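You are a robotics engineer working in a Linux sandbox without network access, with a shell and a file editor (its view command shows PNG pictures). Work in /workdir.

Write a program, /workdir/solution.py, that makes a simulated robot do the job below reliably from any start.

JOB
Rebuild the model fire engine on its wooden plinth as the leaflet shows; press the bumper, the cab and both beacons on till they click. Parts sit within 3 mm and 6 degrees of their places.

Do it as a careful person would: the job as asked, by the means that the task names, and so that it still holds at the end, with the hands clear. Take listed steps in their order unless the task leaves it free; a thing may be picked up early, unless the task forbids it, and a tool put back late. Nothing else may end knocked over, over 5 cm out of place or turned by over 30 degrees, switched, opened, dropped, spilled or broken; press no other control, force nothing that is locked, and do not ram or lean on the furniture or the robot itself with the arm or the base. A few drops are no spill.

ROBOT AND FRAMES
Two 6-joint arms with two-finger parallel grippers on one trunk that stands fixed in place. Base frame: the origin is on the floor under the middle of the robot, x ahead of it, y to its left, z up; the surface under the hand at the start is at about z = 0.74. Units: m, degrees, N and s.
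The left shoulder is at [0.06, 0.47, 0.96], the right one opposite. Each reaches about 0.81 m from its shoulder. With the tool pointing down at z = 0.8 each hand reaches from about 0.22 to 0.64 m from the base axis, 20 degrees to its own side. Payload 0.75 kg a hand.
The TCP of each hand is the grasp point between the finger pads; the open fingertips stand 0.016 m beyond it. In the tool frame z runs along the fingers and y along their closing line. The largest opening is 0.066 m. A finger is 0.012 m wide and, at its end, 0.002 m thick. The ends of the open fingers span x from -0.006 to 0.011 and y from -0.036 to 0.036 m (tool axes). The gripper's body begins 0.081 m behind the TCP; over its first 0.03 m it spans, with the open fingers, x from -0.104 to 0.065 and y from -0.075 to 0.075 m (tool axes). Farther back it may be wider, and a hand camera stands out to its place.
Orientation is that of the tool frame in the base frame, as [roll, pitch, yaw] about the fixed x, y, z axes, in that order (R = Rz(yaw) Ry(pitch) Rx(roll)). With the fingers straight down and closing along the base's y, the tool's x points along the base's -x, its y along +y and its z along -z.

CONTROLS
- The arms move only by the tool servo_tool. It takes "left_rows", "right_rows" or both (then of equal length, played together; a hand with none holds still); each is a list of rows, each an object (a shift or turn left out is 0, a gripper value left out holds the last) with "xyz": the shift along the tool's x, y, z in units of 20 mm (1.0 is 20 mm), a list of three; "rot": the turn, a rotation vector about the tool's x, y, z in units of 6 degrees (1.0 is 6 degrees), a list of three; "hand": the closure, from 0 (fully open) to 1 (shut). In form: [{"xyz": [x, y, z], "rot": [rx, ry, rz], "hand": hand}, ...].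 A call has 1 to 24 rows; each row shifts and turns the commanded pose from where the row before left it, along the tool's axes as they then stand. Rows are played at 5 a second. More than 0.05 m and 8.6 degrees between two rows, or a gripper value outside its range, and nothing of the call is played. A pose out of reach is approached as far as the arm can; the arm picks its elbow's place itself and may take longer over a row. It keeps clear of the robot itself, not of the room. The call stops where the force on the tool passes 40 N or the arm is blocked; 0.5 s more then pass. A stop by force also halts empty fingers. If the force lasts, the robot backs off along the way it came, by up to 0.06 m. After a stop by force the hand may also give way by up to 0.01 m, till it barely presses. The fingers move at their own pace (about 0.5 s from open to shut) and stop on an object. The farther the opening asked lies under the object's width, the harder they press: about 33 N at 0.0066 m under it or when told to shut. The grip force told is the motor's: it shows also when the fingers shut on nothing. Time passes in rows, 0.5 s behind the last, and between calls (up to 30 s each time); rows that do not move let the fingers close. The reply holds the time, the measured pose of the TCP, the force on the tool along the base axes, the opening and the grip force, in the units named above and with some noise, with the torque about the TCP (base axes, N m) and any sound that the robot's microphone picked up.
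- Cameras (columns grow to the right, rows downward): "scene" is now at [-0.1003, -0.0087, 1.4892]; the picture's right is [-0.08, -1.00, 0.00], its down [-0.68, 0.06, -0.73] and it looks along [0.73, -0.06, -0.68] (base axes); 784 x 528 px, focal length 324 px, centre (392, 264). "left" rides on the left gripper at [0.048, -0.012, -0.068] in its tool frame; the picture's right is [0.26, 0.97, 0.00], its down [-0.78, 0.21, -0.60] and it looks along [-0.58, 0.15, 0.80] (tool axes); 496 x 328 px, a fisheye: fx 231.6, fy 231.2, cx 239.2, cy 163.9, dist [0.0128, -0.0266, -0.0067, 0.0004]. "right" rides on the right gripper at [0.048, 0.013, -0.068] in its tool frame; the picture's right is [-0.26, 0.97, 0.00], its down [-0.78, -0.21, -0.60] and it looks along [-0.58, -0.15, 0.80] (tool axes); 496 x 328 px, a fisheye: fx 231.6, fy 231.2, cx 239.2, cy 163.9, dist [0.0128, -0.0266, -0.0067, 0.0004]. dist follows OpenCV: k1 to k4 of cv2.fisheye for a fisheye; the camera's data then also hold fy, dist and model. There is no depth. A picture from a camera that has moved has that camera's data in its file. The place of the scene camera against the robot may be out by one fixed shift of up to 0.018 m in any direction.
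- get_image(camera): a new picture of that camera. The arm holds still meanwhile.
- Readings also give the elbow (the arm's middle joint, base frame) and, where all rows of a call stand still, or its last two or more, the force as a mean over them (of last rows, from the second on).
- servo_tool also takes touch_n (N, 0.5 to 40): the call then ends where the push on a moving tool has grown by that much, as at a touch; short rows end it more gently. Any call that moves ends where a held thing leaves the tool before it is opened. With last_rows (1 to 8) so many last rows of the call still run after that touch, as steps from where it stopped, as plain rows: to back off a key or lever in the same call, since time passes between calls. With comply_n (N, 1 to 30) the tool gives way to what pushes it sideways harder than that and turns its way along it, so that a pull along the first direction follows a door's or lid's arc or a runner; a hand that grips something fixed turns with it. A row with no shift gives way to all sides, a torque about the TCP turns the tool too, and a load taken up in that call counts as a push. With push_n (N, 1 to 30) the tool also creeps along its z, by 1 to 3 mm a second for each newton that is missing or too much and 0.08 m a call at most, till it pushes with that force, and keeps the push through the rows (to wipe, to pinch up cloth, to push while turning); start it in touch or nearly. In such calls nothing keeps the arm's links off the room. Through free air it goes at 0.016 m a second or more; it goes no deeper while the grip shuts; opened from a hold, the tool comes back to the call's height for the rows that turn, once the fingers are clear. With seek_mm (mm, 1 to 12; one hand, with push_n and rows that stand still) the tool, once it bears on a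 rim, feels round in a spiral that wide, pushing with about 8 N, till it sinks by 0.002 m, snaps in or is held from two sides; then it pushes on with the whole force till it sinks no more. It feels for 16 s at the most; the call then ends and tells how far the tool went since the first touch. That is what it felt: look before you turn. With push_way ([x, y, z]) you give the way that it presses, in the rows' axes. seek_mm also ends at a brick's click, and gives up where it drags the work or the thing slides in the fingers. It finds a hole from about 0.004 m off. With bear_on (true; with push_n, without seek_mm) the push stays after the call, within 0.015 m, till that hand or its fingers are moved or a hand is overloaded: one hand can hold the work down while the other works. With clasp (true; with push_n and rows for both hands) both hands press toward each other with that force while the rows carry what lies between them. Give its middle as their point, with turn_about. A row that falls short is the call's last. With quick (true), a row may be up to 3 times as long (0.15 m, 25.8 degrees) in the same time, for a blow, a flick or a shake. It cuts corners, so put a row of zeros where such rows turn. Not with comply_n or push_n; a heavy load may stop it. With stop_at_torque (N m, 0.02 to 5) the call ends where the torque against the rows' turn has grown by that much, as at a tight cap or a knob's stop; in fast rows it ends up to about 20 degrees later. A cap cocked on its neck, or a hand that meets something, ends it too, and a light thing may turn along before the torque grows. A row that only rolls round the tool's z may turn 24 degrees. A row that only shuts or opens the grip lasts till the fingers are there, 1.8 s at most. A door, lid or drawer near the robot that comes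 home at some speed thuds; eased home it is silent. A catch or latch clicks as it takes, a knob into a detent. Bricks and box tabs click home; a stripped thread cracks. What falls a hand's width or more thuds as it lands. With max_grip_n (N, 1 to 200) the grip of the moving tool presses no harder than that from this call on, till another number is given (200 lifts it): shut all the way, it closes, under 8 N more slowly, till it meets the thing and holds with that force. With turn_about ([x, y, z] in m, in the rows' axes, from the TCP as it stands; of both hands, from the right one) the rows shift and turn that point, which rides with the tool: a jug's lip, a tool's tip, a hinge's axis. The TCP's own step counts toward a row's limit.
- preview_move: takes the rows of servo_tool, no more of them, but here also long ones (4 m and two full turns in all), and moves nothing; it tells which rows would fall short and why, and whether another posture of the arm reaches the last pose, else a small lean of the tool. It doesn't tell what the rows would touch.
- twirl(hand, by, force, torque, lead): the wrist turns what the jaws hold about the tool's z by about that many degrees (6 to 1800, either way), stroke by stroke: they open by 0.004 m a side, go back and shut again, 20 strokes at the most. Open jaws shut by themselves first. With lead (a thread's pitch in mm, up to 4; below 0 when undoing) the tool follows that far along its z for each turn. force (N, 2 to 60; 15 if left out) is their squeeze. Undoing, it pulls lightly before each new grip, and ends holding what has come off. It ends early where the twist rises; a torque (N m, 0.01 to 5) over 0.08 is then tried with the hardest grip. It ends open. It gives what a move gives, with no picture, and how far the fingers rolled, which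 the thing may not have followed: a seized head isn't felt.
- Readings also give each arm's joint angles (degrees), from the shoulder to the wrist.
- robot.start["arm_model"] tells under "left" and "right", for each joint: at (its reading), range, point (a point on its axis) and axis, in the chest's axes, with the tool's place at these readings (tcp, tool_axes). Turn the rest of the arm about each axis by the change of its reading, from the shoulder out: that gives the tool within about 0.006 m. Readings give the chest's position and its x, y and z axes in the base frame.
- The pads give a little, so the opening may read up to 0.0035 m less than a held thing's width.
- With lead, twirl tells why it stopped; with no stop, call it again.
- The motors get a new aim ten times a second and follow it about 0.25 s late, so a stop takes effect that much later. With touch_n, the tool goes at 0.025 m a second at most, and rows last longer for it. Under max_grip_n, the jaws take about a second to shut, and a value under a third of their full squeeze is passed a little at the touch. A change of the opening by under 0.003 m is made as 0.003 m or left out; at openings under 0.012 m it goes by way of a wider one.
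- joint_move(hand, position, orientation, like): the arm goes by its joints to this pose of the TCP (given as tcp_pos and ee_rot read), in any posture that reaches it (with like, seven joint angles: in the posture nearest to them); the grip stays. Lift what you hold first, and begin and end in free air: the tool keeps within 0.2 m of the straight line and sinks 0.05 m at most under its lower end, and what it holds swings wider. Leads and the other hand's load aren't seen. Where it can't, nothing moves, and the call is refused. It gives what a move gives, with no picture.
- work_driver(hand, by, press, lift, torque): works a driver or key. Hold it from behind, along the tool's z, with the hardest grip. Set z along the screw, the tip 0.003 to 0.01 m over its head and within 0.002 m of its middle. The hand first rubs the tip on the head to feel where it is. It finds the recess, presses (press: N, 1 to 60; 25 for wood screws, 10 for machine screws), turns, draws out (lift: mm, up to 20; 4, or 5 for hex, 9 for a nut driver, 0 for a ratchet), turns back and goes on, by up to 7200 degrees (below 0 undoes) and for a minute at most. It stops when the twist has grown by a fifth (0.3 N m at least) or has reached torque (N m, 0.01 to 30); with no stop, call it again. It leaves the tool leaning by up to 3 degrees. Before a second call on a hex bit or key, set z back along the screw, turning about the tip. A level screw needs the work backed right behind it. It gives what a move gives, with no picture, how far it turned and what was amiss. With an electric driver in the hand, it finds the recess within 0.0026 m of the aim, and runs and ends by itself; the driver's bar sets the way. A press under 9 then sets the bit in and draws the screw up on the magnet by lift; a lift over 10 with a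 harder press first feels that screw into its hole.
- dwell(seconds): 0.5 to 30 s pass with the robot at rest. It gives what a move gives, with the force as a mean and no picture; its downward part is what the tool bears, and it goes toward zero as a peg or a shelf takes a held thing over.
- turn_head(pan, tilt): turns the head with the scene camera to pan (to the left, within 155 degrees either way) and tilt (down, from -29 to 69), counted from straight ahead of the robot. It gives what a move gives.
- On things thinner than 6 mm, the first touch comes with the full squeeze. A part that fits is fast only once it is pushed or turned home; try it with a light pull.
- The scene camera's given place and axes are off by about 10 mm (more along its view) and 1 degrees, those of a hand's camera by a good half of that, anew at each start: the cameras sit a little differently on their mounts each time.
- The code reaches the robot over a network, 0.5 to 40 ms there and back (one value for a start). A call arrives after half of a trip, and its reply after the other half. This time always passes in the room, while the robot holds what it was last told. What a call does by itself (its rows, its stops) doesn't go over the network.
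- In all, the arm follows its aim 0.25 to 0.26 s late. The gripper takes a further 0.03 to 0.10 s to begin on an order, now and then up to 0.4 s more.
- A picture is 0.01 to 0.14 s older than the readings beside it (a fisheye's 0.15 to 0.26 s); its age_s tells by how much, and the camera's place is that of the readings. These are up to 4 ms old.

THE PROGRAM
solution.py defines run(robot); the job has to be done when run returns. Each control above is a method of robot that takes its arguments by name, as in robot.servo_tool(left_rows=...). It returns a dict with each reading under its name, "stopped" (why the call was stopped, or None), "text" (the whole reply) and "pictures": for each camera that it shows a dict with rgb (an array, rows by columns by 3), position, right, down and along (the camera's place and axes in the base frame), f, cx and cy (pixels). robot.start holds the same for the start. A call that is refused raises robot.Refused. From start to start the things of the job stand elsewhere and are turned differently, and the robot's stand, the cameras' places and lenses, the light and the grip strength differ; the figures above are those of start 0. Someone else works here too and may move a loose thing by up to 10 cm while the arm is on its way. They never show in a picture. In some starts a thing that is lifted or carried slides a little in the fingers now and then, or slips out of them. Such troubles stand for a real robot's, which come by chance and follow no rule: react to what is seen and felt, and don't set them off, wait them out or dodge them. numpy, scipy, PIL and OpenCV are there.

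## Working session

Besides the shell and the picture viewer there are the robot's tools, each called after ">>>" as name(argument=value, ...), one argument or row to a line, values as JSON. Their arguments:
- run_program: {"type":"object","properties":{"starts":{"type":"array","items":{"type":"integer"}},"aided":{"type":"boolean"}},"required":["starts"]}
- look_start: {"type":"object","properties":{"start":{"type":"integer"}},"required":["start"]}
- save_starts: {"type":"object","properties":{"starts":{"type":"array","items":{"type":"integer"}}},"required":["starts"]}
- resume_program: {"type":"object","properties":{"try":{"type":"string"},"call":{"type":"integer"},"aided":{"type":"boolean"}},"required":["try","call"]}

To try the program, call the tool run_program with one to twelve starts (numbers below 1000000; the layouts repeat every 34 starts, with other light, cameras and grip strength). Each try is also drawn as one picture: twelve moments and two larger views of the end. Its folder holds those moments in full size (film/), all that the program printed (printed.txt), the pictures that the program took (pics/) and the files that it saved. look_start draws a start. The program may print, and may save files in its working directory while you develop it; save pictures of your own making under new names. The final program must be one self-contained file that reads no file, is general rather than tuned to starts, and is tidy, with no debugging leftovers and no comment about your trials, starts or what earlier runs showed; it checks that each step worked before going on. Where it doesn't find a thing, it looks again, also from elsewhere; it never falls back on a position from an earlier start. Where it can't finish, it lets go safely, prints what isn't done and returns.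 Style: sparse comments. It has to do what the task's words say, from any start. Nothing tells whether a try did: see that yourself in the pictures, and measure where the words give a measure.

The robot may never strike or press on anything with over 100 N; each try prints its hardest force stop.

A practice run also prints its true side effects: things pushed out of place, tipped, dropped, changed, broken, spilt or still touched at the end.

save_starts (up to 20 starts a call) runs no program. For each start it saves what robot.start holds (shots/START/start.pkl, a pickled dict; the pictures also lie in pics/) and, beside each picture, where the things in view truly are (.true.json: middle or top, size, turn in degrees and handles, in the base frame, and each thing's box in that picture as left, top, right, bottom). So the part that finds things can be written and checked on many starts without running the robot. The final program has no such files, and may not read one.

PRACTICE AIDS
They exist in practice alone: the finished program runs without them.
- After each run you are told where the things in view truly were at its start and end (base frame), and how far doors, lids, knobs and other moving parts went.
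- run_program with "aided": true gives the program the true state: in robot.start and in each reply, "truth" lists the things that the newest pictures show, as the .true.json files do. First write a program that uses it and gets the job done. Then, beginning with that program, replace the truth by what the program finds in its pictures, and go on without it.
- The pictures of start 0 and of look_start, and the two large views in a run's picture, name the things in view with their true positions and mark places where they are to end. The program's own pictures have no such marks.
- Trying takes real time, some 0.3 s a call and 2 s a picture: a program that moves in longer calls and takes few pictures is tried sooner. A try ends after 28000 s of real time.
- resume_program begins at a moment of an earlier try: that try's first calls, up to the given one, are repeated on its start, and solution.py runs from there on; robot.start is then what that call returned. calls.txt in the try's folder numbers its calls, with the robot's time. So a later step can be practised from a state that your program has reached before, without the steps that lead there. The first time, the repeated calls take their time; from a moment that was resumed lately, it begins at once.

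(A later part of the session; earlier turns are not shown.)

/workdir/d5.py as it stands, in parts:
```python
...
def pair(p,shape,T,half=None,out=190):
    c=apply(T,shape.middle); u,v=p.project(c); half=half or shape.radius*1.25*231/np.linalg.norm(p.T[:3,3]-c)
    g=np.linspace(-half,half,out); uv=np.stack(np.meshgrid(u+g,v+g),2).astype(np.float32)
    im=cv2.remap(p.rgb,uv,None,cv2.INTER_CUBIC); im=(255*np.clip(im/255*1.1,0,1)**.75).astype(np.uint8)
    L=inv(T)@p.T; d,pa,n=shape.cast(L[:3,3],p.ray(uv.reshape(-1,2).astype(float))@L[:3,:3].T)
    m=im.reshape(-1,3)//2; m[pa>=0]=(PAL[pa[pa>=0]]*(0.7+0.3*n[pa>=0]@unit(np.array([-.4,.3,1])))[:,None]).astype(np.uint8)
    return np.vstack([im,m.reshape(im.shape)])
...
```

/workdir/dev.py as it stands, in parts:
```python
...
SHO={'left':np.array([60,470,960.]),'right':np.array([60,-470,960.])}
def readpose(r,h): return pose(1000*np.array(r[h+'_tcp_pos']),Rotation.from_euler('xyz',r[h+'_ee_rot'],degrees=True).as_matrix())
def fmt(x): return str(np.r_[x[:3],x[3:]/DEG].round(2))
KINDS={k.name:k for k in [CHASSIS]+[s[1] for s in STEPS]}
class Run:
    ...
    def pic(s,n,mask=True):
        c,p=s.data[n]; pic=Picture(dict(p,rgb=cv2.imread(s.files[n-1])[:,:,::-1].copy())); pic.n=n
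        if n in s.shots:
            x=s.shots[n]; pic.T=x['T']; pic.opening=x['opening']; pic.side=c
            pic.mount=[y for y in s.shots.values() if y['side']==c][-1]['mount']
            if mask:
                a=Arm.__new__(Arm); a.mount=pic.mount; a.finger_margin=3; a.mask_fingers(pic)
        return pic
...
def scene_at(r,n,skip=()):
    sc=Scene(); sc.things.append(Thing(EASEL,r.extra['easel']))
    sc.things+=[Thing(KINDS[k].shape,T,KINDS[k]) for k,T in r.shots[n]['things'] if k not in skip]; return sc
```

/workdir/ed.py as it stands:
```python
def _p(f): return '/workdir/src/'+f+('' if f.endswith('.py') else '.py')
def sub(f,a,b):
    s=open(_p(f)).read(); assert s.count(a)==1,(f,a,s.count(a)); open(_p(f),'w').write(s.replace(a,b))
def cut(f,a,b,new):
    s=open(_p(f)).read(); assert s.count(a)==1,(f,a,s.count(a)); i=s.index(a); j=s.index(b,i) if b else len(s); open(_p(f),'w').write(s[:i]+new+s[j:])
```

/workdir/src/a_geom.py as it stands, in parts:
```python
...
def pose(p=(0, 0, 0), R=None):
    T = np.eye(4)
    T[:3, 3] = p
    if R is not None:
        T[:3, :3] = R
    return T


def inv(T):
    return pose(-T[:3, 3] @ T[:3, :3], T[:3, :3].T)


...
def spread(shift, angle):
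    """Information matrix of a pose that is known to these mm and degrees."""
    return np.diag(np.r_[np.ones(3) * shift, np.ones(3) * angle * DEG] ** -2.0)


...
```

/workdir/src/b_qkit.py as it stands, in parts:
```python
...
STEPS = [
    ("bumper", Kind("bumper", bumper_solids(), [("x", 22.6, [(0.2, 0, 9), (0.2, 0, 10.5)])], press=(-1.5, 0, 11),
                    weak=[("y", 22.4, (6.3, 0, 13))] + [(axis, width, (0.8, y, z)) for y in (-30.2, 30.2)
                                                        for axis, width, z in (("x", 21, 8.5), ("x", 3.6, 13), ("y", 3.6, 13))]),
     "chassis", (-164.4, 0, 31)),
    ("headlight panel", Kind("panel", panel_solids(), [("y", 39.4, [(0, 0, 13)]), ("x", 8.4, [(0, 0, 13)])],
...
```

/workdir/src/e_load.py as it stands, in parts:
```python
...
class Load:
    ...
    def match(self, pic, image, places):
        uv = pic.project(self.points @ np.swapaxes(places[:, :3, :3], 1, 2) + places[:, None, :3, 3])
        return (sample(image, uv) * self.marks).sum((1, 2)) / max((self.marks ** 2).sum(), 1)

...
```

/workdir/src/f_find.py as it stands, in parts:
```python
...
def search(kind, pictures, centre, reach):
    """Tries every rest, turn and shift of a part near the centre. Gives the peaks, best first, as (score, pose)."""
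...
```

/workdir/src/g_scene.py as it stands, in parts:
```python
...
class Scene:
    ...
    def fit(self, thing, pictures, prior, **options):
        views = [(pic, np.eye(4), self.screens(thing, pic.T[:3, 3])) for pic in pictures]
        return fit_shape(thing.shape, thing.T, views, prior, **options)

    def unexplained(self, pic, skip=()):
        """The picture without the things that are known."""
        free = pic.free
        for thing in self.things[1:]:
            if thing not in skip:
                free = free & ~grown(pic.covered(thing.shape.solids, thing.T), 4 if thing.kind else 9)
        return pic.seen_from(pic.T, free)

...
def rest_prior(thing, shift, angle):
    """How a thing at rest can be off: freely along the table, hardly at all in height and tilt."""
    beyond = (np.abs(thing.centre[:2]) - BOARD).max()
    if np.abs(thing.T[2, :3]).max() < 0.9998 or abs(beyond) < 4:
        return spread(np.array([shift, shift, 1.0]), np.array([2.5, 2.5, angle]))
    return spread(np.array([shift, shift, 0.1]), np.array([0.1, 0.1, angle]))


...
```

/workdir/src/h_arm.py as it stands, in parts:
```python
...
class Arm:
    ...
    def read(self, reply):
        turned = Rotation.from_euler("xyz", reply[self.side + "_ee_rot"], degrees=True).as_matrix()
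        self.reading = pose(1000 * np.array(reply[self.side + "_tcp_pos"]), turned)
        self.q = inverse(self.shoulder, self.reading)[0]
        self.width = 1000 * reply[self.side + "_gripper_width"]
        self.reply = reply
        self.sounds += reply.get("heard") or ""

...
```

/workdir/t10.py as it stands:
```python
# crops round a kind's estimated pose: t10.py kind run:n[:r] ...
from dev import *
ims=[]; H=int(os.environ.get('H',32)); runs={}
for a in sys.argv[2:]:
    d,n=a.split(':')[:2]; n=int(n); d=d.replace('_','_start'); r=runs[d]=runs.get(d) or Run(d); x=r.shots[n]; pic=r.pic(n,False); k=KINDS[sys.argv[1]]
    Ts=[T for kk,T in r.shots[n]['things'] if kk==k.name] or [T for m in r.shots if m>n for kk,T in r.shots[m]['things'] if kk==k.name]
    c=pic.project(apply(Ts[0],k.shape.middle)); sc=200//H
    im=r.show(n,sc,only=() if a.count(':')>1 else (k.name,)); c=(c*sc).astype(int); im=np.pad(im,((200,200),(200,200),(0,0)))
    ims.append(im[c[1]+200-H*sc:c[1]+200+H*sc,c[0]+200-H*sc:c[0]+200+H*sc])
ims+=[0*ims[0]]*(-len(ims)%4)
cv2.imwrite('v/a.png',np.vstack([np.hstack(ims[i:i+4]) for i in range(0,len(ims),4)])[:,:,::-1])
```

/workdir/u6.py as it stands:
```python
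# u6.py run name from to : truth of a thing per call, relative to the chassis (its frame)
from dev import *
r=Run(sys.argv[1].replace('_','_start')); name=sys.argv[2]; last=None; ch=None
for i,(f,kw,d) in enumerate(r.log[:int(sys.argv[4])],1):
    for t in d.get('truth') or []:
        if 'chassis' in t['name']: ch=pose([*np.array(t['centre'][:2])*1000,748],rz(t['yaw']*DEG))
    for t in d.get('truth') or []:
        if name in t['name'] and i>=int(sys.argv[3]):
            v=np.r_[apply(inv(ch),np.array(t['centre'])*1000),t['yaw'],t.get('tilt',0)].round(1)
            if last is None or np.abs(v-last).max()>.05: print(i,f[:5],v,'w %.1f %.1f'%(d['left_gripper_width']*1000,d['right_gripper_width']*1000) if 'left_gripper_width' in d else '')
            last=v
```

```bash
cd /workdir && python3 u6.py 020_106 bell 745 790 | head -30; echo; python3 u6.py 020_77 bell 305 352 | head -8; sed -n '/^\[292\] PLAN/,/^\[322\]/p' runs/020_start77/notes.txt | cut -c1-170;  sed -n '/^\[736\] PLAN/,/^\[757\]/p' runs/020_start106/notes.txt | cut -c1-170; H=40 python3 t10.py bell 020_106:137 020_106:138 020_106:139 020_106:140 020_77:52 020_77:53 020_77:54 020_77:55
```

```text
745 servo [-339.    57.1    8.   -98.     0. ] w 31.5 65.5
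754 servo [-337.1   59.1   12.  -107.    14. ] w 12.6 65.5
757 servo [-338.1   59.1   34.  -107.    15. ] w 12.6 65.5
758 servo [-158.6   30.2   82.  -138.    14. ] w 12.6 65.5
761 servo [-159.6   30.2   64.  -138.    14. ] w 12.6 65.5
762 servo [-161.5   29.2   61.  -137.    14. ] w 12.6 65.5
763 servo [-161.6   30.2   63.  -138.    14. ] w 12.6 65.5
764 dwell [-161.6   30.2   64.  -138.    14. ] w 12.6 65.5
766 servo [-160.6   30.2   65.  -138.    14. ] w 12.6 65.5
767 servo [-161.6   32.2   65.  -137.    13. ] w 12.6 65.5
768 servo [-163.6   31.2   60.  -137.    14. ] w 12.6 65.5
769 servo [-160.6   30.2   63.  -138.    14. ] w 12.6 65.5
770 servo [-161.6   30.2   61.  -138.    14. ] w 12.6 65.5
771 servo [-160.6   31.2   64.  -137.    13. ] w 12.6 65.5
772 servo [-162.6   30.2   62.  -137.    14. ] w 12.6 65.5
773 servo [-163.6   31.2   63.  -138.    14. ] w 12.6 65.5
774 servo [-161.6   32.2   64.  -138.    13. ] w 12.6 65.5
775 servo [-161.6   31.2   63.  -138.    13. ] w 12.3 65.5
776 servo [-161.6   31.2   64.  -138.    13. ] w 12.3 65.5
777 servo [-161.6   30.2   62.  -137.    13. ] w 12.3 65.5
778 servo [-161.6   31.2   60.  -137.    13. ] w 12.3 65.5
779 servo [-162.6   31.2   57.  -137.    13. ] w 12.3 65.5
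780 servo [-162.6   31.2   57.  -139.    11. ] w 12.3 65.5
781 servo [-162.6   31.2   57.  -140.     7. ] w 11.9 65.5
782 servo [-163.6   31.2   57.  -140.     3. ] w 11.5 65.5
784 servo [-171.4   80.     8.  -133.     0. ] w 27.3 65.5

305 servo [-167.   91.    8.   69.    0.] w 18.5 66.1
319 servo [-167.   92.   12.   68.    4.] w 11.9 66.1
322 servo [-167.   91.   34.   68.    5.] w 11.9 66.1
323 servo [-165.   63.  102.  -49.   55.] w 11.9 66.1
324 servo [-164.   41.   98. -156.   43.] w 11.9 66.1
325 servo [-162.   27.   82.  144.    4.] w 11.9 66.1
326 dwell [-162.   27.   81.  144.    4.] w 11.9 66.1
328 servo [-163.   29.   64.  144.    4.] w 11.9 66.1
[292] PLAN bell left cost 8.9 width 11.0 opening 19.0 [164.1  166.57   8.35] -> [102.5  163.62  41.94] True [ 0.3  -0.53 -0.79]
[296]    locate 51 -0.53 0.59 0.00 -0.00 -0.00 0.01 share 0.64 TRUTH [-0.6 -0.2 -0.1] yaw 129 tilt 0/0
[296]    likeness 1.39
[303]    look left 52 True -0.08 0.78 -3.11 0.10 0.55 -0.09
[303]    locate 52 0.15 0.18 0.00 -0.00 -0.00 -0.01 share 0.64 TRUTH [-0.7 -0.3 -0.1] yaw 129 tilt 0/0
[317]    settle False 10 [-0.34 -1.    2.52] -> [ 0.75 -1.34  1.7 ] [-0.29 -0.29 -0.11] trim [ 0.05  0.22 -0.37 -0.44  0.28  0.13]
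[319]    gripped 11.9 25.5
[321]    held 53 0.23 -0.16 0.17 -0.02 -0.04 -0.01 0.55
[322]    astray -4.94 -0.15 2.51 0.02 -0.45 -0.09 [-4.89 -0.16  2.55]
[736] PLAN bell left cost 5.4 width 11.0 opening 32.0 [135.94 298.69   8.35] -> [107.32 122.09  41.79] True [ 0.35  0.35 -0.87]
[740]    locate 136 -0.09 -0.02 0.00 -0.00 -0.00 -0.04 share 0.65 TRUTH [-0.4 -0.8 -0.1] yaw -142 tilt 0/0
[740]    likeness 1.38
[747]    locate 137 -0.08 0.04 0.00 -0.00 -0.00 -0.01 share 0.66 TRUTH [-0.4 -0.8 -0.1] yaw -142 tilt 0/0
[754]    gripped 12.6 25.8
[756]    held 138 0.13 0.08 0.07 0.00 -0.01 0.00 0.30
[757]    astray -0.79 0.03 0.69 0.42 0.15 0.11 [-0.81  0.08  0.68]
```

View /workdir/v/a.png

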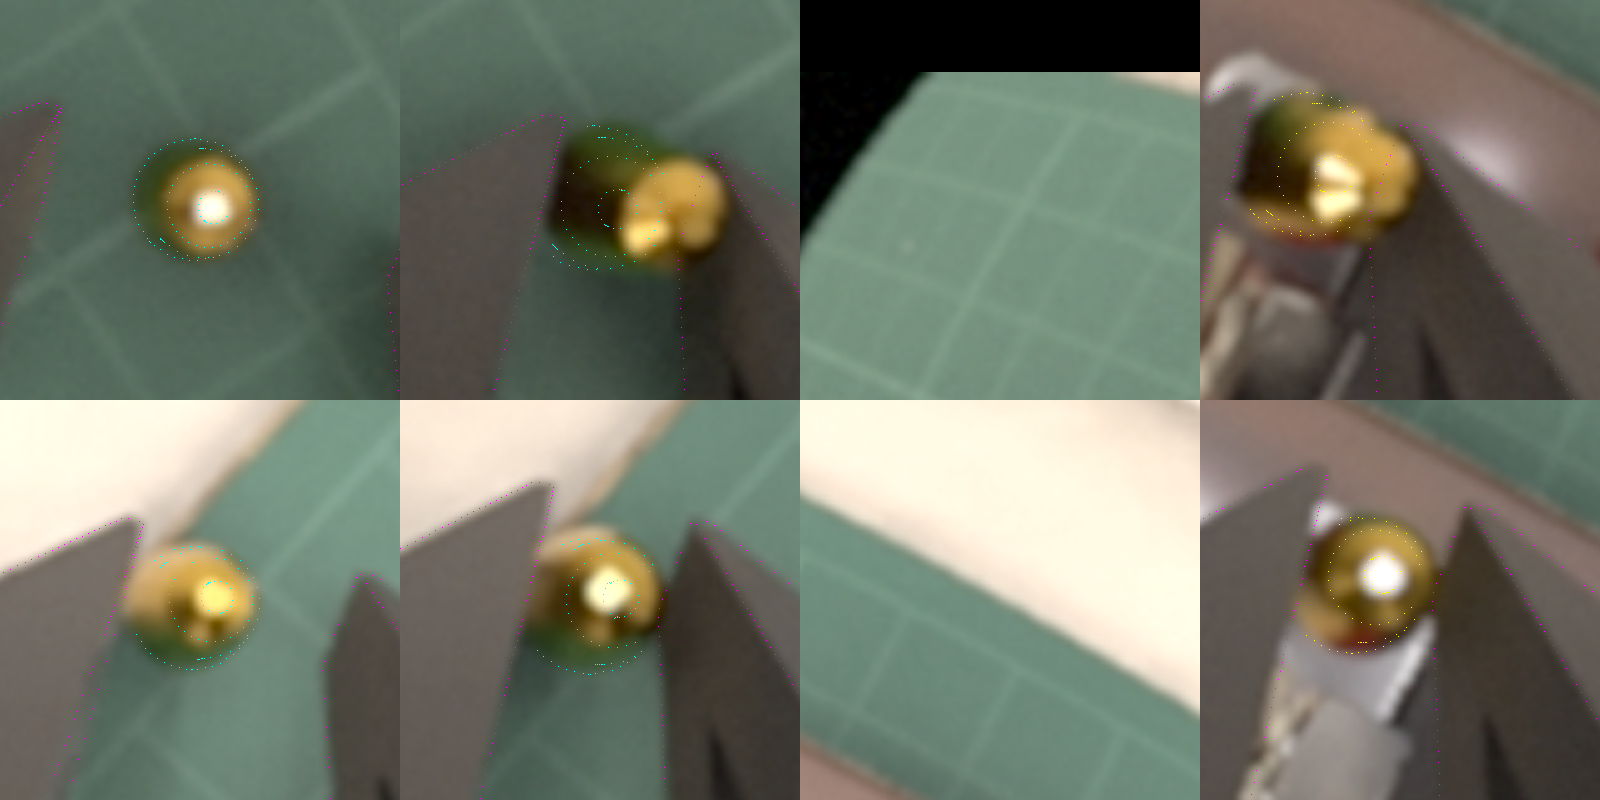

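```bash
cd /workdir && cat > u7.py <<'E'
# per grip: plan, width, hand's move between the last settle and the look, truth offset in hand
from dev import *
import re
for d in sys.argv[2:]:
    r=Run(d); L=open(r.d+'/notes.txt').read().split('\n')
    for i,l in enumerate(L):
        m=re.match(r'\[(\d+)\]\s+gripped (\S+)',l)
        if not m: continue
        pl=next(x for x in L[i::-1] if 'PLAN' in x); name=re.search(r'PLAN (.*) (left|right) cost',pl); side=name[2]
        ih=next((x for x in L[i:i+12] if 'in hand' in x),''); c=int(m[1]); P=[np.array(r.log[k][2][side+'_tcp_pos'])*1000 for k in (c-3,c-2,c-1,c)]
        t=re.search(r'TRUTH \[(.*?)\] yaw \S+ tilt (\S+)',ih); e=np.array(t[1].split(),float) if t else np.zeros(3)
        if re.search(sys.argv[1],name[1]) or np.abs(e).max()>2: print(d[4:].replace('start',''),c,name[1],'w',re.search(r'width (\S+)',pl)[1],m[2][:4],'dir',pl[pl.rindex('['):].replace('  ',' '),'dz',np.diff([p[2] for p in P]).round(1),'err',e,t and t[2])
E
python3 u7.py bell 018_start35 018_start38 019_start{69,70,71} 020_start{106,73,75,77,79,81}
```

```text
35 464 bell w 11.0 11.2 dir [ 0.4 -0.69 -0.61] dz [-0.5 -0.2  0.1] err [ 1.4 -0.3 -0.1] 89/90
35 521 bell w 11.0 11.2 dir [-0.44 -0.42 -0.79] dz [-0.3 -0.3  0.1] err [-0.3 -1.1  0.4] 9/0
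35 576 bell w 11.0 11.2 dir [-0.44 -0.42 -0.79] dz [0.1 1.5 0.1] err [-1.1 -0.7  0.4] 10/1
35 641 interior w 43.2 42.8 dir [ 0.11 -0.08 -0.99] dz [0.1 2.7 0. ] err [2.1 0.1 2.7] 0/0
38 144 bumper w 3.1 2.8 dir [ 0.13 0.14 -0.98] dz [-0.1 -0.1  0.1] err [ 5.5 -1.1  2.2] 7/5
38 397 siren w 14.5 12.6 dir [ 0.26 -0.  -0.97] dz [-1.8  1.3  0.1] err [-2.5  1.1 -3.4] 93/0
38 433 siren w 14.5 13.5 dir [ 0.17 -0.2 -0.97] dz [0.  0.2 0. ] err [-0.6 -0.6 -2.7] 93/0
38 618 bell w 11.0 11.2 dir [-0.32 -0.39 -0.87] dz [0.  0.2 0. ] err [-0.6 -0.3  0.7] 2/1
69 357 siren w 11.6 10.5 dir [ 0.5  0.04 -0.87] dz [2.8 0.7 0.1] err [ 0.6 -2.7  2. ] 19/1
69 475 bell w 11.0 12.0 dir [ 0.18 -0.58 -0.79] dz [0.7 0.5 0. ] err [-0.2 -0.1  2.8] 2/1
69 851 right beacon w 11.4 10.5 dir [ 0.1  0.6 -0.79] dz [0.2 1.  0.1] err [-31.8  -1.  -28.1] 0/1
70 417 bell w 11.0 11.9 dir [ 0.23 -0.12 -0.97] dz [0.  0.5 0.1] err [ 0.8 -0.2  1.4] 3/0
70 530 cab w 57.4 57.2 dir [ 0.29 0.24 -0.92] dz [-0.1  0.3  0. ] err [-0.  -2.6  1.7] 1/1
70 703 right beacon w 11.4 11.0 dir [-0. 0. -1.] dz [0.5 0.  0. ] err [136.7 103.8  71. ] 0/0
70 745 right beacon w 11.4 10.6 dir [ 0.13 -0.22 -0.97] dz [-0.3  0.8  0.1] err [-34.7   0.8 -35.6] 0/1
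71 635 bell w 11.0 11.5 dir [ 0.24 -0.1 -0.97] dz [0.1 0.  0. ] err [ 0.4  0.4 -0.1] 0/1
71 855 left beacon w 11.4 10.5 dir [ 0.08 -0.1 -0.99] dz [0.  0.3 0.1] err [ -85.9   49.3 -117.7] 0/1
106 236 bumper w 4.2 2.8 dir [ 0.14 0.27 -0.95] dz [-1.2  2.   0.1] err [ 6.4 -1.6  2.2] 16/17
106 546 siren w 14.5 17.5 dir [ 0.53 -0.3 -0.79] dz [-1.   0.2  0. ] err [-0.2 -0.8 -3.6] 93/1
106 601 siren w 14.5 13.6 dir [-0.56 -0.25 -0.79] dz [-0.7  1.2  0.2] err [-0.7 -2.6  1.3] 3/1
106 754 bell w 11.0 12.6 dir [ 0.35 0.35 -0.87] dz [0.2 0.  0. ] err [-0.1 -1.2  4. ] 14/0
106 828 bell w 11.0 11.5 dir [ 0.12 -0.49 -0.87] dz [ 0.2 -0.1 -0.1] err [-0.3 -0.9  1.6] 6/1
106 1132 right beacon w 11.4 10.9 dir [-0.25 0.43 -0.87] dz [0.3 0.  0.1] err [-28.9  -0.6 -25.8] 0/1
106 1462 locker w 27.5 16.1 dir [ 0.42 0.2 -0.89] dz [0.1 1.3 0.1] err [-2.8 -1.3 -0.6] 7/16
106 1504 locker w 15.8 15.0 dir [-0. -0. -1.] dz [0.  0.1 0.1] err [0.2 3.1 0.5] 0/0
73 190 bumper w 6.6 2.4 dir [ 0.62 -0.02 -0.79] dz [-0.1  3.4  0. ] err [11.9 -8.5  2.9] 9/5
73 517 bell w 11.0 12.2 dir [ 0.13 -0.02 -0.99] dz [0.4 1.3 0.1] err [0. 0. 0.] None
73 553 bell w 11.0 11.9 dir [ 0.12 -0.34 -0.93] dz [-1.6  0.3  0.1] err [-0.3  2.   2.6] 101/90
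73 600 bell w 11.0 11.2 dir [-0.29 0.54 -0.79] dz [0.1 0.1 0.1] err [0.3 0.4 0.5] 9/1
73 1813 basket w 23.8 26.2 dir [ 0. -0. -1.] dz [0.3 0.2 0.1] err [106.6 148.7 -17.9] 90/89
75 294 siren w 16.3 11.2 dir [ 0.62 0.05 -0.79] dz [-1.1  1.2  0.2] err [5.8 1.  1.4] 5/3
75 405 bell w 11.0 12.4 dir [ 0.24 -0.1 -0.97] dz [0.1 0.3 0.1] err [0.4 1.  2.6] 9/0
77 319 bell w 11.0 11.9 dir [ 0.3 -0.53 -0.79] dz [0.7 2.4 0.3] err [-0.8 -0.5  3.3] 4/1
79 419 bell w 11.0 11.7 dir [ 0.24 -0.3 -0.92] dz [0.7 0.  0.1] err [-0.7 -0.1  0.1] 0/0
81 149 bumper w 6.7 3.2 dir [ 0.1  0.29 -0.95] dz [2.  0.8 0.3] err [ 1.8 -1.4  6.2] 17/9
81 396 bell w 11.0 11.2 dir [ 0.24 -0.09 -0.97] dz [0.8 1.1 0.1] err [ 0.3  0.1 -1.1] 1/1
81 745 right beacon w 11.4 10.9 dir [-0.19 0.17 -0.97] dz [-0.3 -0.1  0. ] err [-33.6  -0.6 -30.5] 0/0
```

```bash
cd /workdir && sed -n '/CKPT locker/,/TROUBLE/p' runs/020_start106/notes.txt | grep -vE 'follow|watch|down|settle' | cut -c1-150 | head -32; echo; sed -n '/CKPT engine cover/,/RESULT/p' runs/020_start81/notes.txt | grep -vE 'follow|settle|down [^-]' | cut -c1-130 | head -42
```

```text
[1440] CKPT locker
[1440] PLAN locker right cost 11.0 width 27.5 opening 35.5 [ 298.5  -306.9    -1.07] -> False False [ 0.42  0.2  -0.89]
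[1444]    locate 205 -0.10 -0.06 0.02 0.00 -0.00 0.04 share 0.67 TRUTH [-0.5  0.5  0.3] yaw 180 tilt 0/0
[1444]    likeness 1.54
[1451]    look right 206 False 0.20 -0.10 0.10 -0.00 0.00 -0.00
[1451]    locate 206 -0.04 0.11 0.02 0.00 -0.00 0.10 share 0.65 TRUTH [-0.5  0.4  0.3] yaw 179 tilt 0/0
[1462]    gripped 16.1 26.4
[1464]    look right 207 False -0.07 0.01 0.11 0.00 -0.00 -0.10
[1464]    held 207 2.25 9.63 2.53 -27.74 -1.56 27.70 0.64
[1467]    look right 208 False 0.00 0.00 0.30 0.00 -0.00 -0.00
[1467]    in hand 208 -0.00 0.09 0.01 0.15 -0.00 -0.03 width 15.7 TRUTH [-2.8 -1.3 -0.6] yaw 178 tilt 7/16
[1467]    astray 1.44 9.59 3.37 -26.95 -1.96 27.47 [-0.55  0.03  0.73]
[1472]    in hand 209 -0.01 0.12 0.01 0.15 -0.01 0.09 width 15.7 TRUTH [ 0.8  2.7 -0.3] yaw 180 tilt 9/0
[1488]    locate 210 1.09 0.72 0.00 -0.00 0.00 0.40 share 0.89 TRUTH [-0.6  3.3  0.4] yaw -180 tilt 0/0
[1488] CKPT locker
[1488] PLAN locker right cost 0.2 width 15.8 opening 32.0 [-38.24 -58.28   6.93] -> [ 47.96 -81.06  63.94] True [-0. -0. -1.]
[1491]    locate 211 -0.02 0.31 0.01 0.00 0.00 0.02 share 0.88 TRUTH [-0.6  3.   0.4] yaw 0 tilt 0/0
[1491]    likeness 1.77
[1497]    locate 212 -0.02 0.02 0.01 -0.00 0.00 0.02 share 0.87 TRUTH [-0.6  3.   0.4] yaw 0 tilt 0/0
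[1504]    gripped 15.0 26.0
[1506]    held 213 0.02 -0.11 -0.02 0.29 0.00 -0.13 0.76
[1507]    astray 0.01 -0.07 0.52 -0.00 -0.11 0.09 [ 0.02 -0.07  0.52]
[1510]    in hand 214 0.02 -0.04 -0.00 -0.06 -0.05 0.04 width 15.0 TRUTH [0.2 3.1 0.5] yaw -0 tilt 0/0
[1515]    in hand 215 0.01 0.03 0.00 0.04 -0.01 -0.12 width 15.0 TRUTH [0.  3.  0.4] yaw 0 tilt 0/0
[1530]    in hand 216 -0.00 -0.02 -0.00 -0.02 0.01 -0.00 width 15.0 TRUTH [0.6 3.2 0.7] yaw -0 tilt 1/0
[1551]    in hand 217 -0.01 -0.01 0.00 -0.01 0.00 -0.05 width 15.0 TRUTH [0.3 3.1 1. ] yaw -0 tilt 0/0
[1572]    in hand 218 -0.01 0.01 0.00 0.01 0.01 0.03 width 15.0 TRUTH [0.4 3.3 0.2] yaw -0 tilt 1/0
[1597]    in hand 219 0.03 -0.02 -0.00 -0.02 -0.02 0.03 width 15.0 TRUTH [0.1 2.9 0.3] yaw -0 tilt 1/0
[1611]    in hand 220 -0.02 -0.00 0.00 -0.00 0.02 -0.06 width 15.0 TRUTH [-0.3  3.3  0.8] yaw -0 tilt 1/0
[1625]    in hand 221 0.03 -0.01 -0.00 -0.01 -0.01 0.05 width 15.0 TRUTH [0.2 3.  1. ] yaw -0 tilt 0/0
[1639]    in hand 222 -0.33 0.10 -0.11 0.08 0.62 0.02 width 15.0 TRUTH [-0.1  2.1  0.3] yaw -0 tilt 1/1
[1657]    in hand 223 -0.02 -0.03 -0.00 -0.04 0.02 -0.01 width 15.0 TRUTH [-0.1  2.7  0.8] yaw -0 tilt 1/0

[804] CKPT engine cover
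[804] PLAN engine cover left cost 10.1 width 32.0 opening 48.0 [ 10.04 398.14  12.96] -> [-100.    120.      0.05] False [ 0.  0. 
[807]    locate 95 -0.08 -0.17 -0.00 -0.00 -0.01 -0.21 share 0.77 TRUTH [-0.2 -1.3  0.3] yaw -0 tilt 0/0
[807]    likeness 1.94
[813]    locate 96 0.00 -0.00 -0.01 -0.00 -0.01 -0.02 share 0.79 TRUTH [-0.2 -1.3  0.3] yaw -0 tilt 0/0
[830]    gripped 30.900000000000002 23.1
[832]    held 97 0.08 0.11 -0.01 -0.33 -0.12 0.16 0.90
[833]    astray 0.24 0.00 -0.14 0.03 0.11 -0.04 [ 0.2   0.01 -0.14]
[836]    in hand 98 0.00 -0.01 -0.01 0.01 -0.03 -0.04 width 30.9 TRUTH [ 0.5 -0.1  0.3] yaw 0 tilt 0/0
[850]    locate 99 0.22 0.11 -0.00 -0.00 0.00 -0.18 share 0.95 TRUTH [1.  0.4 0.3] yaw -0 tilt 0/0
[850]    set down, likeness 1.91
[850] CKPT engine cover
[850] PLAN engine cover right cost 5.8 width 32.0 opening 48.0 [-98.31 120.07  12.97] -> [71.94 56.99 48.19] True [-0.1   0.6  -0.
[855]    locate 100 0.02 -0.00 -0.00 -0.00 0.00 -0.11 share 0.87 TRUTH [1.  0.5 0.3] yaw -0 tilt 0/0
[855]    likeness 1.75
[860]    locate 101 0.01 -0.04 -0.01 0.00 0.00 -0.04 share 0.85 TRUTH [1.  0.5 0.3] yaw -0 tilt 0/0
[876]    gripped 30.900000000000002 23.0
[878]    held 102 -0.26 -0.13 -0.19 -0.24 0.07 0.12 0.44
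[879]    astray -0.89 -0.16 -0.18 -0.02 -0.13 -0.03 [-0.86 -0.17 -0.16]
[882]    in hand 103 0.00 0.01 -0.00 0.01 0.01 0.02 width 30.9 TRUTH [-0.   1.9  1.3] yaw 1 tilt 0/0
[882]    watch chassis 0.02 -0.34 0.00 0.00 -0.00 0.00 0.82
[887]    in hand 104 0.00 0.00 -0.00 0.00 0.01 0.01 width 30.9 TRUTH [0.1 2.3 1.3] yaw -0 tilt 0/0
[887]    watch chassis 0.04 -0.04 0.00 0.00 -0.00 -0.01 0.82
[909]    in hand 105 -0.00 0.00 -0.01 0.01 0.02 0.01 width 30.9 TRUTH [-0.2  2.3  1.5] yaw 0 tilt 0/0
[909]    watch chassis 0.10 0.01 0.00 0.00 -0.00 0.03 0.81
[933]    in hand 106 0.01 0.00 -0.00 0.01 0.01 0.02 width 30.9 TRUTH [-0.4  2.2  0.9] yaw -0 tilt 0/0
[933]    watch chassis 0.11 -0.02 0.00 0.00 -0.00 0.01 0.83
[958]    in hand 107 0.01 0.00 -0.00 0.00 0.01 0.01 width 30.9 TRUTH [0.  1.9 1.2] yaw 1 tilt 0/0
[958]    watch chassis -0.08 -0.04 0.00 0.00 -0.00 0.00 0.82
[971]    in hand 108 0.01 0.00 -0.00 0.00 0.00 0.01 width 30.9 TRUTH [-0.8  2.2  0.6] yaw -0 tilt 0/0
[971]    watch chassis 0.01 -0.05 0.00 0.00 -0.00 -0.00 0.79
[989]    down -0.2 [1.62 2.72 5.94] [ 0.44  0.08 -0.49] [-16.9, -12.8, 6.1]
[994]    in hand 109 -0.00 -0.00 -0.01 -0.00 0.02 0.00 width 30.9 TRUTH [-0.2  1.8  0.7] yaw 1 tilt 0/0
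[994]    watch chassis 0.07 0.05 0.00 0.00 -0.00 -0.02 0.81
[1005]    down -1.2 [ 1.35 -0.35  5.13] [ 0.33 -0.06 -0.07] [-6.5, -7.8, 6.7]
[1011]    in hand 110 -0.00 0.00 -0.01 0.00 0.02 0.01 width 30.9 TRUTH [0.2 1.8 0.9] yaw -0 tilt 0/0
[1011]    watch chassis -0.06 0.04 0.00 0.00 -0.00 0.02 0.83
[1029]    in hand 111 0.00 -0.00 -0.01 -0.00 0.01 -0.00 width 30.9 TRUTH [-0.5  2.2  1.2] yaw 0 tilt 0/0
[1029]    watch chassis -0.01 -0.02 0.00 0.00 -0.00 -0.00 0.81
[1046]    down -1.2 [ 1.1  -0.51  4.1 ] [ 0.34 -0.12  0.15] [6.2, -0.2, 11.1]
[1058]    SITS cover 112 -0.17 0.01 0.44 0.26 -0.25 0.08 [(-0.66)] there 0.91
[1058]    RESULT cover 112 True TRUTH [0.3 0.8 0.1] yaw -0 tilt 0/0
```

```bash
cd /workdir && H=100 python3 t10.py locker 020_106:210 020_106:211 020_106:212 020_106:213 && cp v/a.png v/b.png && H=66 python3 t10.py cover 020_81:100 020_81:101 020_81:102 020_81:102:r && python3 - <<'E'
import cv2,numpy as np
a,b=cv2.imread('v/a.png'),cv2.imread('v/b.png'); w=min(a.shape[1],b.shape[1]); cv2.imwrite('v/a.png',np.vstack([b[:,:w],a[:,:w]]))
E
```

```text
(no output)
```

View /workdir/v/a.png

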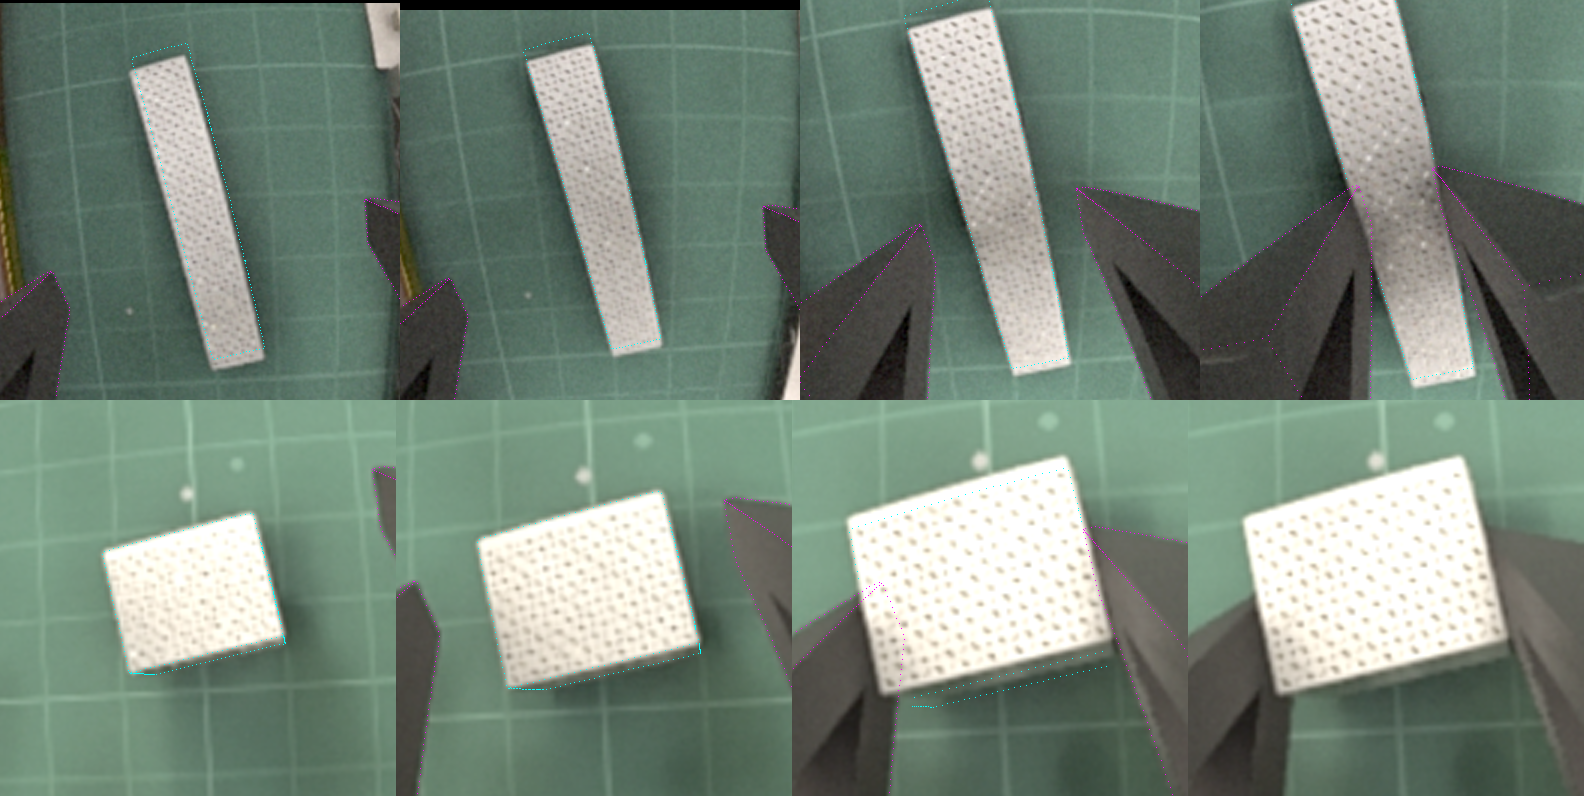

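```bash
cd /workdir && python3 - <<'E'
from ed import *
sub('g_scene','''    def unexplained(self''','''    def refit(self, thing, pictures, prior, reaches=(3, 2), stride=2.5):
        """Moves the thing to its best fit, also trying from places beside it. Gives the share of its outline that is met."""
        T, _, share = self.fit(thing, pictures, prior, reaches=reaches)
        for _ in range(3):
            tries = []
            for axis, sign in itertools.product(np.argsort(np.abs(T[2, :3]))[:2], (1, -1)):
                thing.T = T @ pose(sign * stride * np.eye(3)[axis])
                for reach in ((4, 3), (2,)):
                    thing.T, _, met = self.fit(thing, pictures, prior, reaches=reach)
                tries.append((met, thing.T))
            met, best = max(tries, key=lambda pair: pair[0])
            if met < share + 0.025:
                break
            share, T = met, best
        thing.T = T
        return share

    def unexplained(self''')
E
cat > q5.py <<'E'
from dev import *
import re
tot=[]
for d in sys.argv[1:]:
    r=Run(d); L=open(r.d+'/notes.txt').read().split('\n'); W=r.extra['W']
    for i,l in enumerate(L):
        m=re.match(r'\[(\d+)\]\s+held (\d+)',l)
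        if not m: continue
        n=int(m[2]); nx=r.shots.get(n+1)
        t=re.search(r'in hand %d .*TRUTH \[(.*?)\]'%(n+1),'\n'.join(L[i:i+14]))
        if not nx or not nx['load'] or not t or 'beacon'==nx['load'][0]: continue
        k=KINDS[nx['load'][0]]; pic=r.pic(n); sc=scene_at(r,n); th=min((x for x in sc.things if x.kind is k),key=lambda x:np.linalg.norm(x.centre-pic.T[:3,3]))
        tool=pic.T@inv(pic.mount); T0=th.T=tool@nx['load'][1]; c0=th.centre; s0=sc.fit(th,[pic],spread(.01,.01),reaches=(2,))[2]
        s=sc.refit(th,[pic],spread(np.array([0.7,0.7,0.2]),np.array([.5,.5,1])))
        R=(nx['T']@inv(pic.T))[:3,:3]; e=np.array(t[1].split(),float); e2=e-R@(th.centre-c0); tot.append((np.linalg.norm(e[:2]),np.linalg.norm(e2[:2])))
        if np.linalg.norm(th.centre-c0)>.5: print(d[4:],n,k.name,'share %.2f>%.2f'%(s0,s),e,e2.round(1),'BETTER' if tot[-1][1]<tot[-1][0] else 'worse',flush=True)
print(len(tot),np.mean(tot,0),np.median(tot,0))
E
time python3 q5.py 019_start{69,70,71} 020_start{106,73,75,77,79,81}
```

```text
start69 71 siren share 0.21>0.60 [-1.8 -0.3  0. ] [-0.3 -3.4 -0. ] worse
start70 70 bell share 0.32>0.62 [ 0.8 -0.2  1.4] [-1.6 -1.3  1.4] worse
start71 89 siren share 0.15>0.40 [ 1.6 -0.3  0.6] [-0.3  0.8  0.6] BETTER
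start71 180 main boom share 0.66>0.71 [ 0.4 -0.  -0.1] [ 0.4  2.6 -0.1] worse
start106 112 siren share 0.35>0.51 [-0.2 -0.8 -3.6] [ 2.7 -0.  -3.6] worse
start106 129 siren share 0.21>0.49 [1.2 0.2 1. ] [-0.6  0.2  1.1] BETTER
start106 147 bell share 0.31>0.40 [-0.3 -0.9  1.6] [-1.   1.3  1.6] worse
start106 195 cradle share 0.50>0.69 [0.2 1.1 0.4] [-2.1  1.2  0.4] worse
start106 213 locker share 0.76>0.93 [0.2 3.1 0.5] [ 0.2 -0.   0.4] BETTER
start73 44 bumper share 0.24>0.27 [11.9 -8.5  2.9] [12.6 -6.1  3.1] BETTER
start73 79 siren share 0.20>0.42 [0.5 0.4 0.1] [-1.6  0.4  0.1] worse
start73 100 bell share 0.19>0.39 [0.3 0.4 0.5] [ 0.3  0.4 -2. ] worse
start73 220 basket share 0.62>0.67 [ 0.9 -0.1 -1.2] [-1.2 -0.2 -1.3] worse
start73 265 basket share 0.56>0.68 [1.1 0.1 0.2] [1.1 0.1 2.9] worse
start75 52 siren share 0.29>0.34 [5.8 1.  1.4] [ 7.  -1.   1.5] worse
start75 61 siren share 0.32>0.40 [0.3 0.2 0.2] [ 0.2 -2.5  0.2] worse
start75 67 bell share 0.30>0.48 [0.4 1.  2.6] [-1.7  0.4  2.6] worse
start75 204 basket share 0.38>0.62 [ 0.6  0.5 -0.3] [0.6 0.5 1.6] BETTER
start75 212 basket share 0.45>0.49 [-0.4  0.2 -0.2] [-0.5  0.2  2. ] worse
start77 41 panel share 0.42>0.59 [-1.   0.1 -0.2] [ 2.   0.2 -0.2] worse
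start77 47 siren share 0.39>0.50 [ 0.1 -0.2  0.2] [-0.1 -5.   0.2] worse
start79 64 siren share 0.20>0.51 [-0.3  0.3  0.9] [-5.5 -2.3  0.9] worse
start79 134 main boom share 0.69>0.74 [ 0.7  0.1 -0.4] [ 0.7  2.4 -0.4] worse
start81 55 siren share 0.26>0.44 [-0.1 -0.4  0.4] [-5.7 -0.3  0.4] worse
start81 61 bell share 0.31>0.72 [ 0.3  0.1 -1.1] [-1.6 -0.5 -1.1] worse
start81 102 cover share 0.44>0.85 [-0.   1.9  1.3] [0.1 0.1 1.3] BETTER
start81 139 main boom share 0.77>0.83 [0.  0.1 0.8] [-0.5 -2.3  0.8] worse
165 [1.99 2.17] [0.61 0.61]
real	0m17.553s
user	0m17.196s
sys	0m0.277s
```

```bash
cd /workdir && cat > q6.py <<'E'
from dev import *
import re
tot=[]
for d in sys.argv[1:]:
    r=Run(d); L=open(r.d+'/notes.txt').read().split('\n'); W=r.extra['W']
    for i,l in enumerate(L):
        m=re.match(r'\[(\d+)\]\s+locate (\d+) .*share (\S+) TRUTH \[(.*?)\]',l)
        if not m: continue
        n=int(m[2]); nx=r.shots.get(n+1); pl=next(x for x in L[i::-1] if 'PLAN' in x); name=re.search(r'PLAN (.*) (left|right) cost',pl)[1]; k=next(s[1] for s in STEPS if s[0]==name)
        if not nx or k.round: continue
        pic=r.pic(n); sc=scene_at(r,n+1); th=[x for x in sc.things if x.kind is k]
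        if not th or np.linalg.norm(np.array(m[4].split(),float))>8: continue
        th=th[0]; c0=th.centre; s0=sc.fit(th,[pic],rest_prior(th,2,3),reaches=(3,2))[2]
        s=sc.refit(th,[pic],rest_prior(th,2,3))
        e=np.array(m[4].split(),float); e2=e-(th.centre-c0); tot.append((np.linalg.norm(e[:2]),np.linalg.norm(e2[:2])))
        if np.linalg.norm(th.centre-c0)>1.2 or tot[-1][0]>1.8: print(d[4:],n,k.name,'share %.2f>%.2f'%(s0,s),e,e2.round(1),'BETTER' if tot[-1][1]<tot[-1][0] else 'worse',flush=True)
print(len(tot),np.mean(tot,0),np.median(tot,0))
E
time python3 q6.py 019_start{69,70,71} 020_start{106,73,75,77,79,81}
```

```text
start69 69 siren share 0.45>0.51 [ 0.4 -1.5  0.7] [ 1.7 -1.5  0.7] worse
start69 131 cradle share 0.43>0.47 [0.3 0.8 0.2] [-1.  -0.9  0.2] worse
start70 48 panel share 0.60>0.60 [-1.6 -1.1 -0.7] [-1.9 -1.2 -0.7] worse
start71 88 siren share 0.48>0.48 [-1.8 -0.3  0.7] [-1.9 -0.4  0.7] worse
start71 179 main boom share 0.72>0.75 [ 0.2  0.3 -0.4] [ 0.   2.7 -0.4] worse
start106 75 panel share 0.54>0.59 [-0.5 -0.4 -0.6] [-2.5 -0.5 -0.6] worse
start106 210 locker share 0.90>0.98 [-0.6  3.3  0.4] [-0.1  0.4  0.4] BETTER
start106 211 locker share 0.86>0.96 [-0.6  3.   0.4] [-0.2  0.3  0.4] BETTER
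start106 212 locker share 0.84>0.96 [-0.6  3.   0.4] [-0.1  0.3  0.4] BETTER
start73 42 bumper share 0.64>0.64 [-1.5 -1.  -0.4] [-1.5 -1.  -0.4] BETTER
start73 263 basket share 0.64>0.73 [-0.5 -0.5 -0.7] [-0.5  1.2 -0.7] worse
start73 264 basket share 0.58>0.69 [-0.5 -0.4 -0.7] [-0.4  1.6 -0.7] worse
start75 128 locker share 0.93>0.93 [-1.7  1.  -0. ] [-1.8  0.9 -0.1] worse
start75 129 locker share 0.89>0.89 [-1.7  0.9 -0. ] [-1.8  0.8 -0.1] worse
start79 80 cab share 0.87>0.87 [ 0.5 -1.8 -0.3] [ 0.4 -1.7 -0.9] BETTER
start81 39 bumper share 0.49>0.71 [ 2.1  0.1 -0.4] [ 0.7  0.1 -0.4] BETTER
329 [0.93 0.93] [0.89 0.91]
real	0m37.241s
user	0m36.492s
sys	0m0.601s
```

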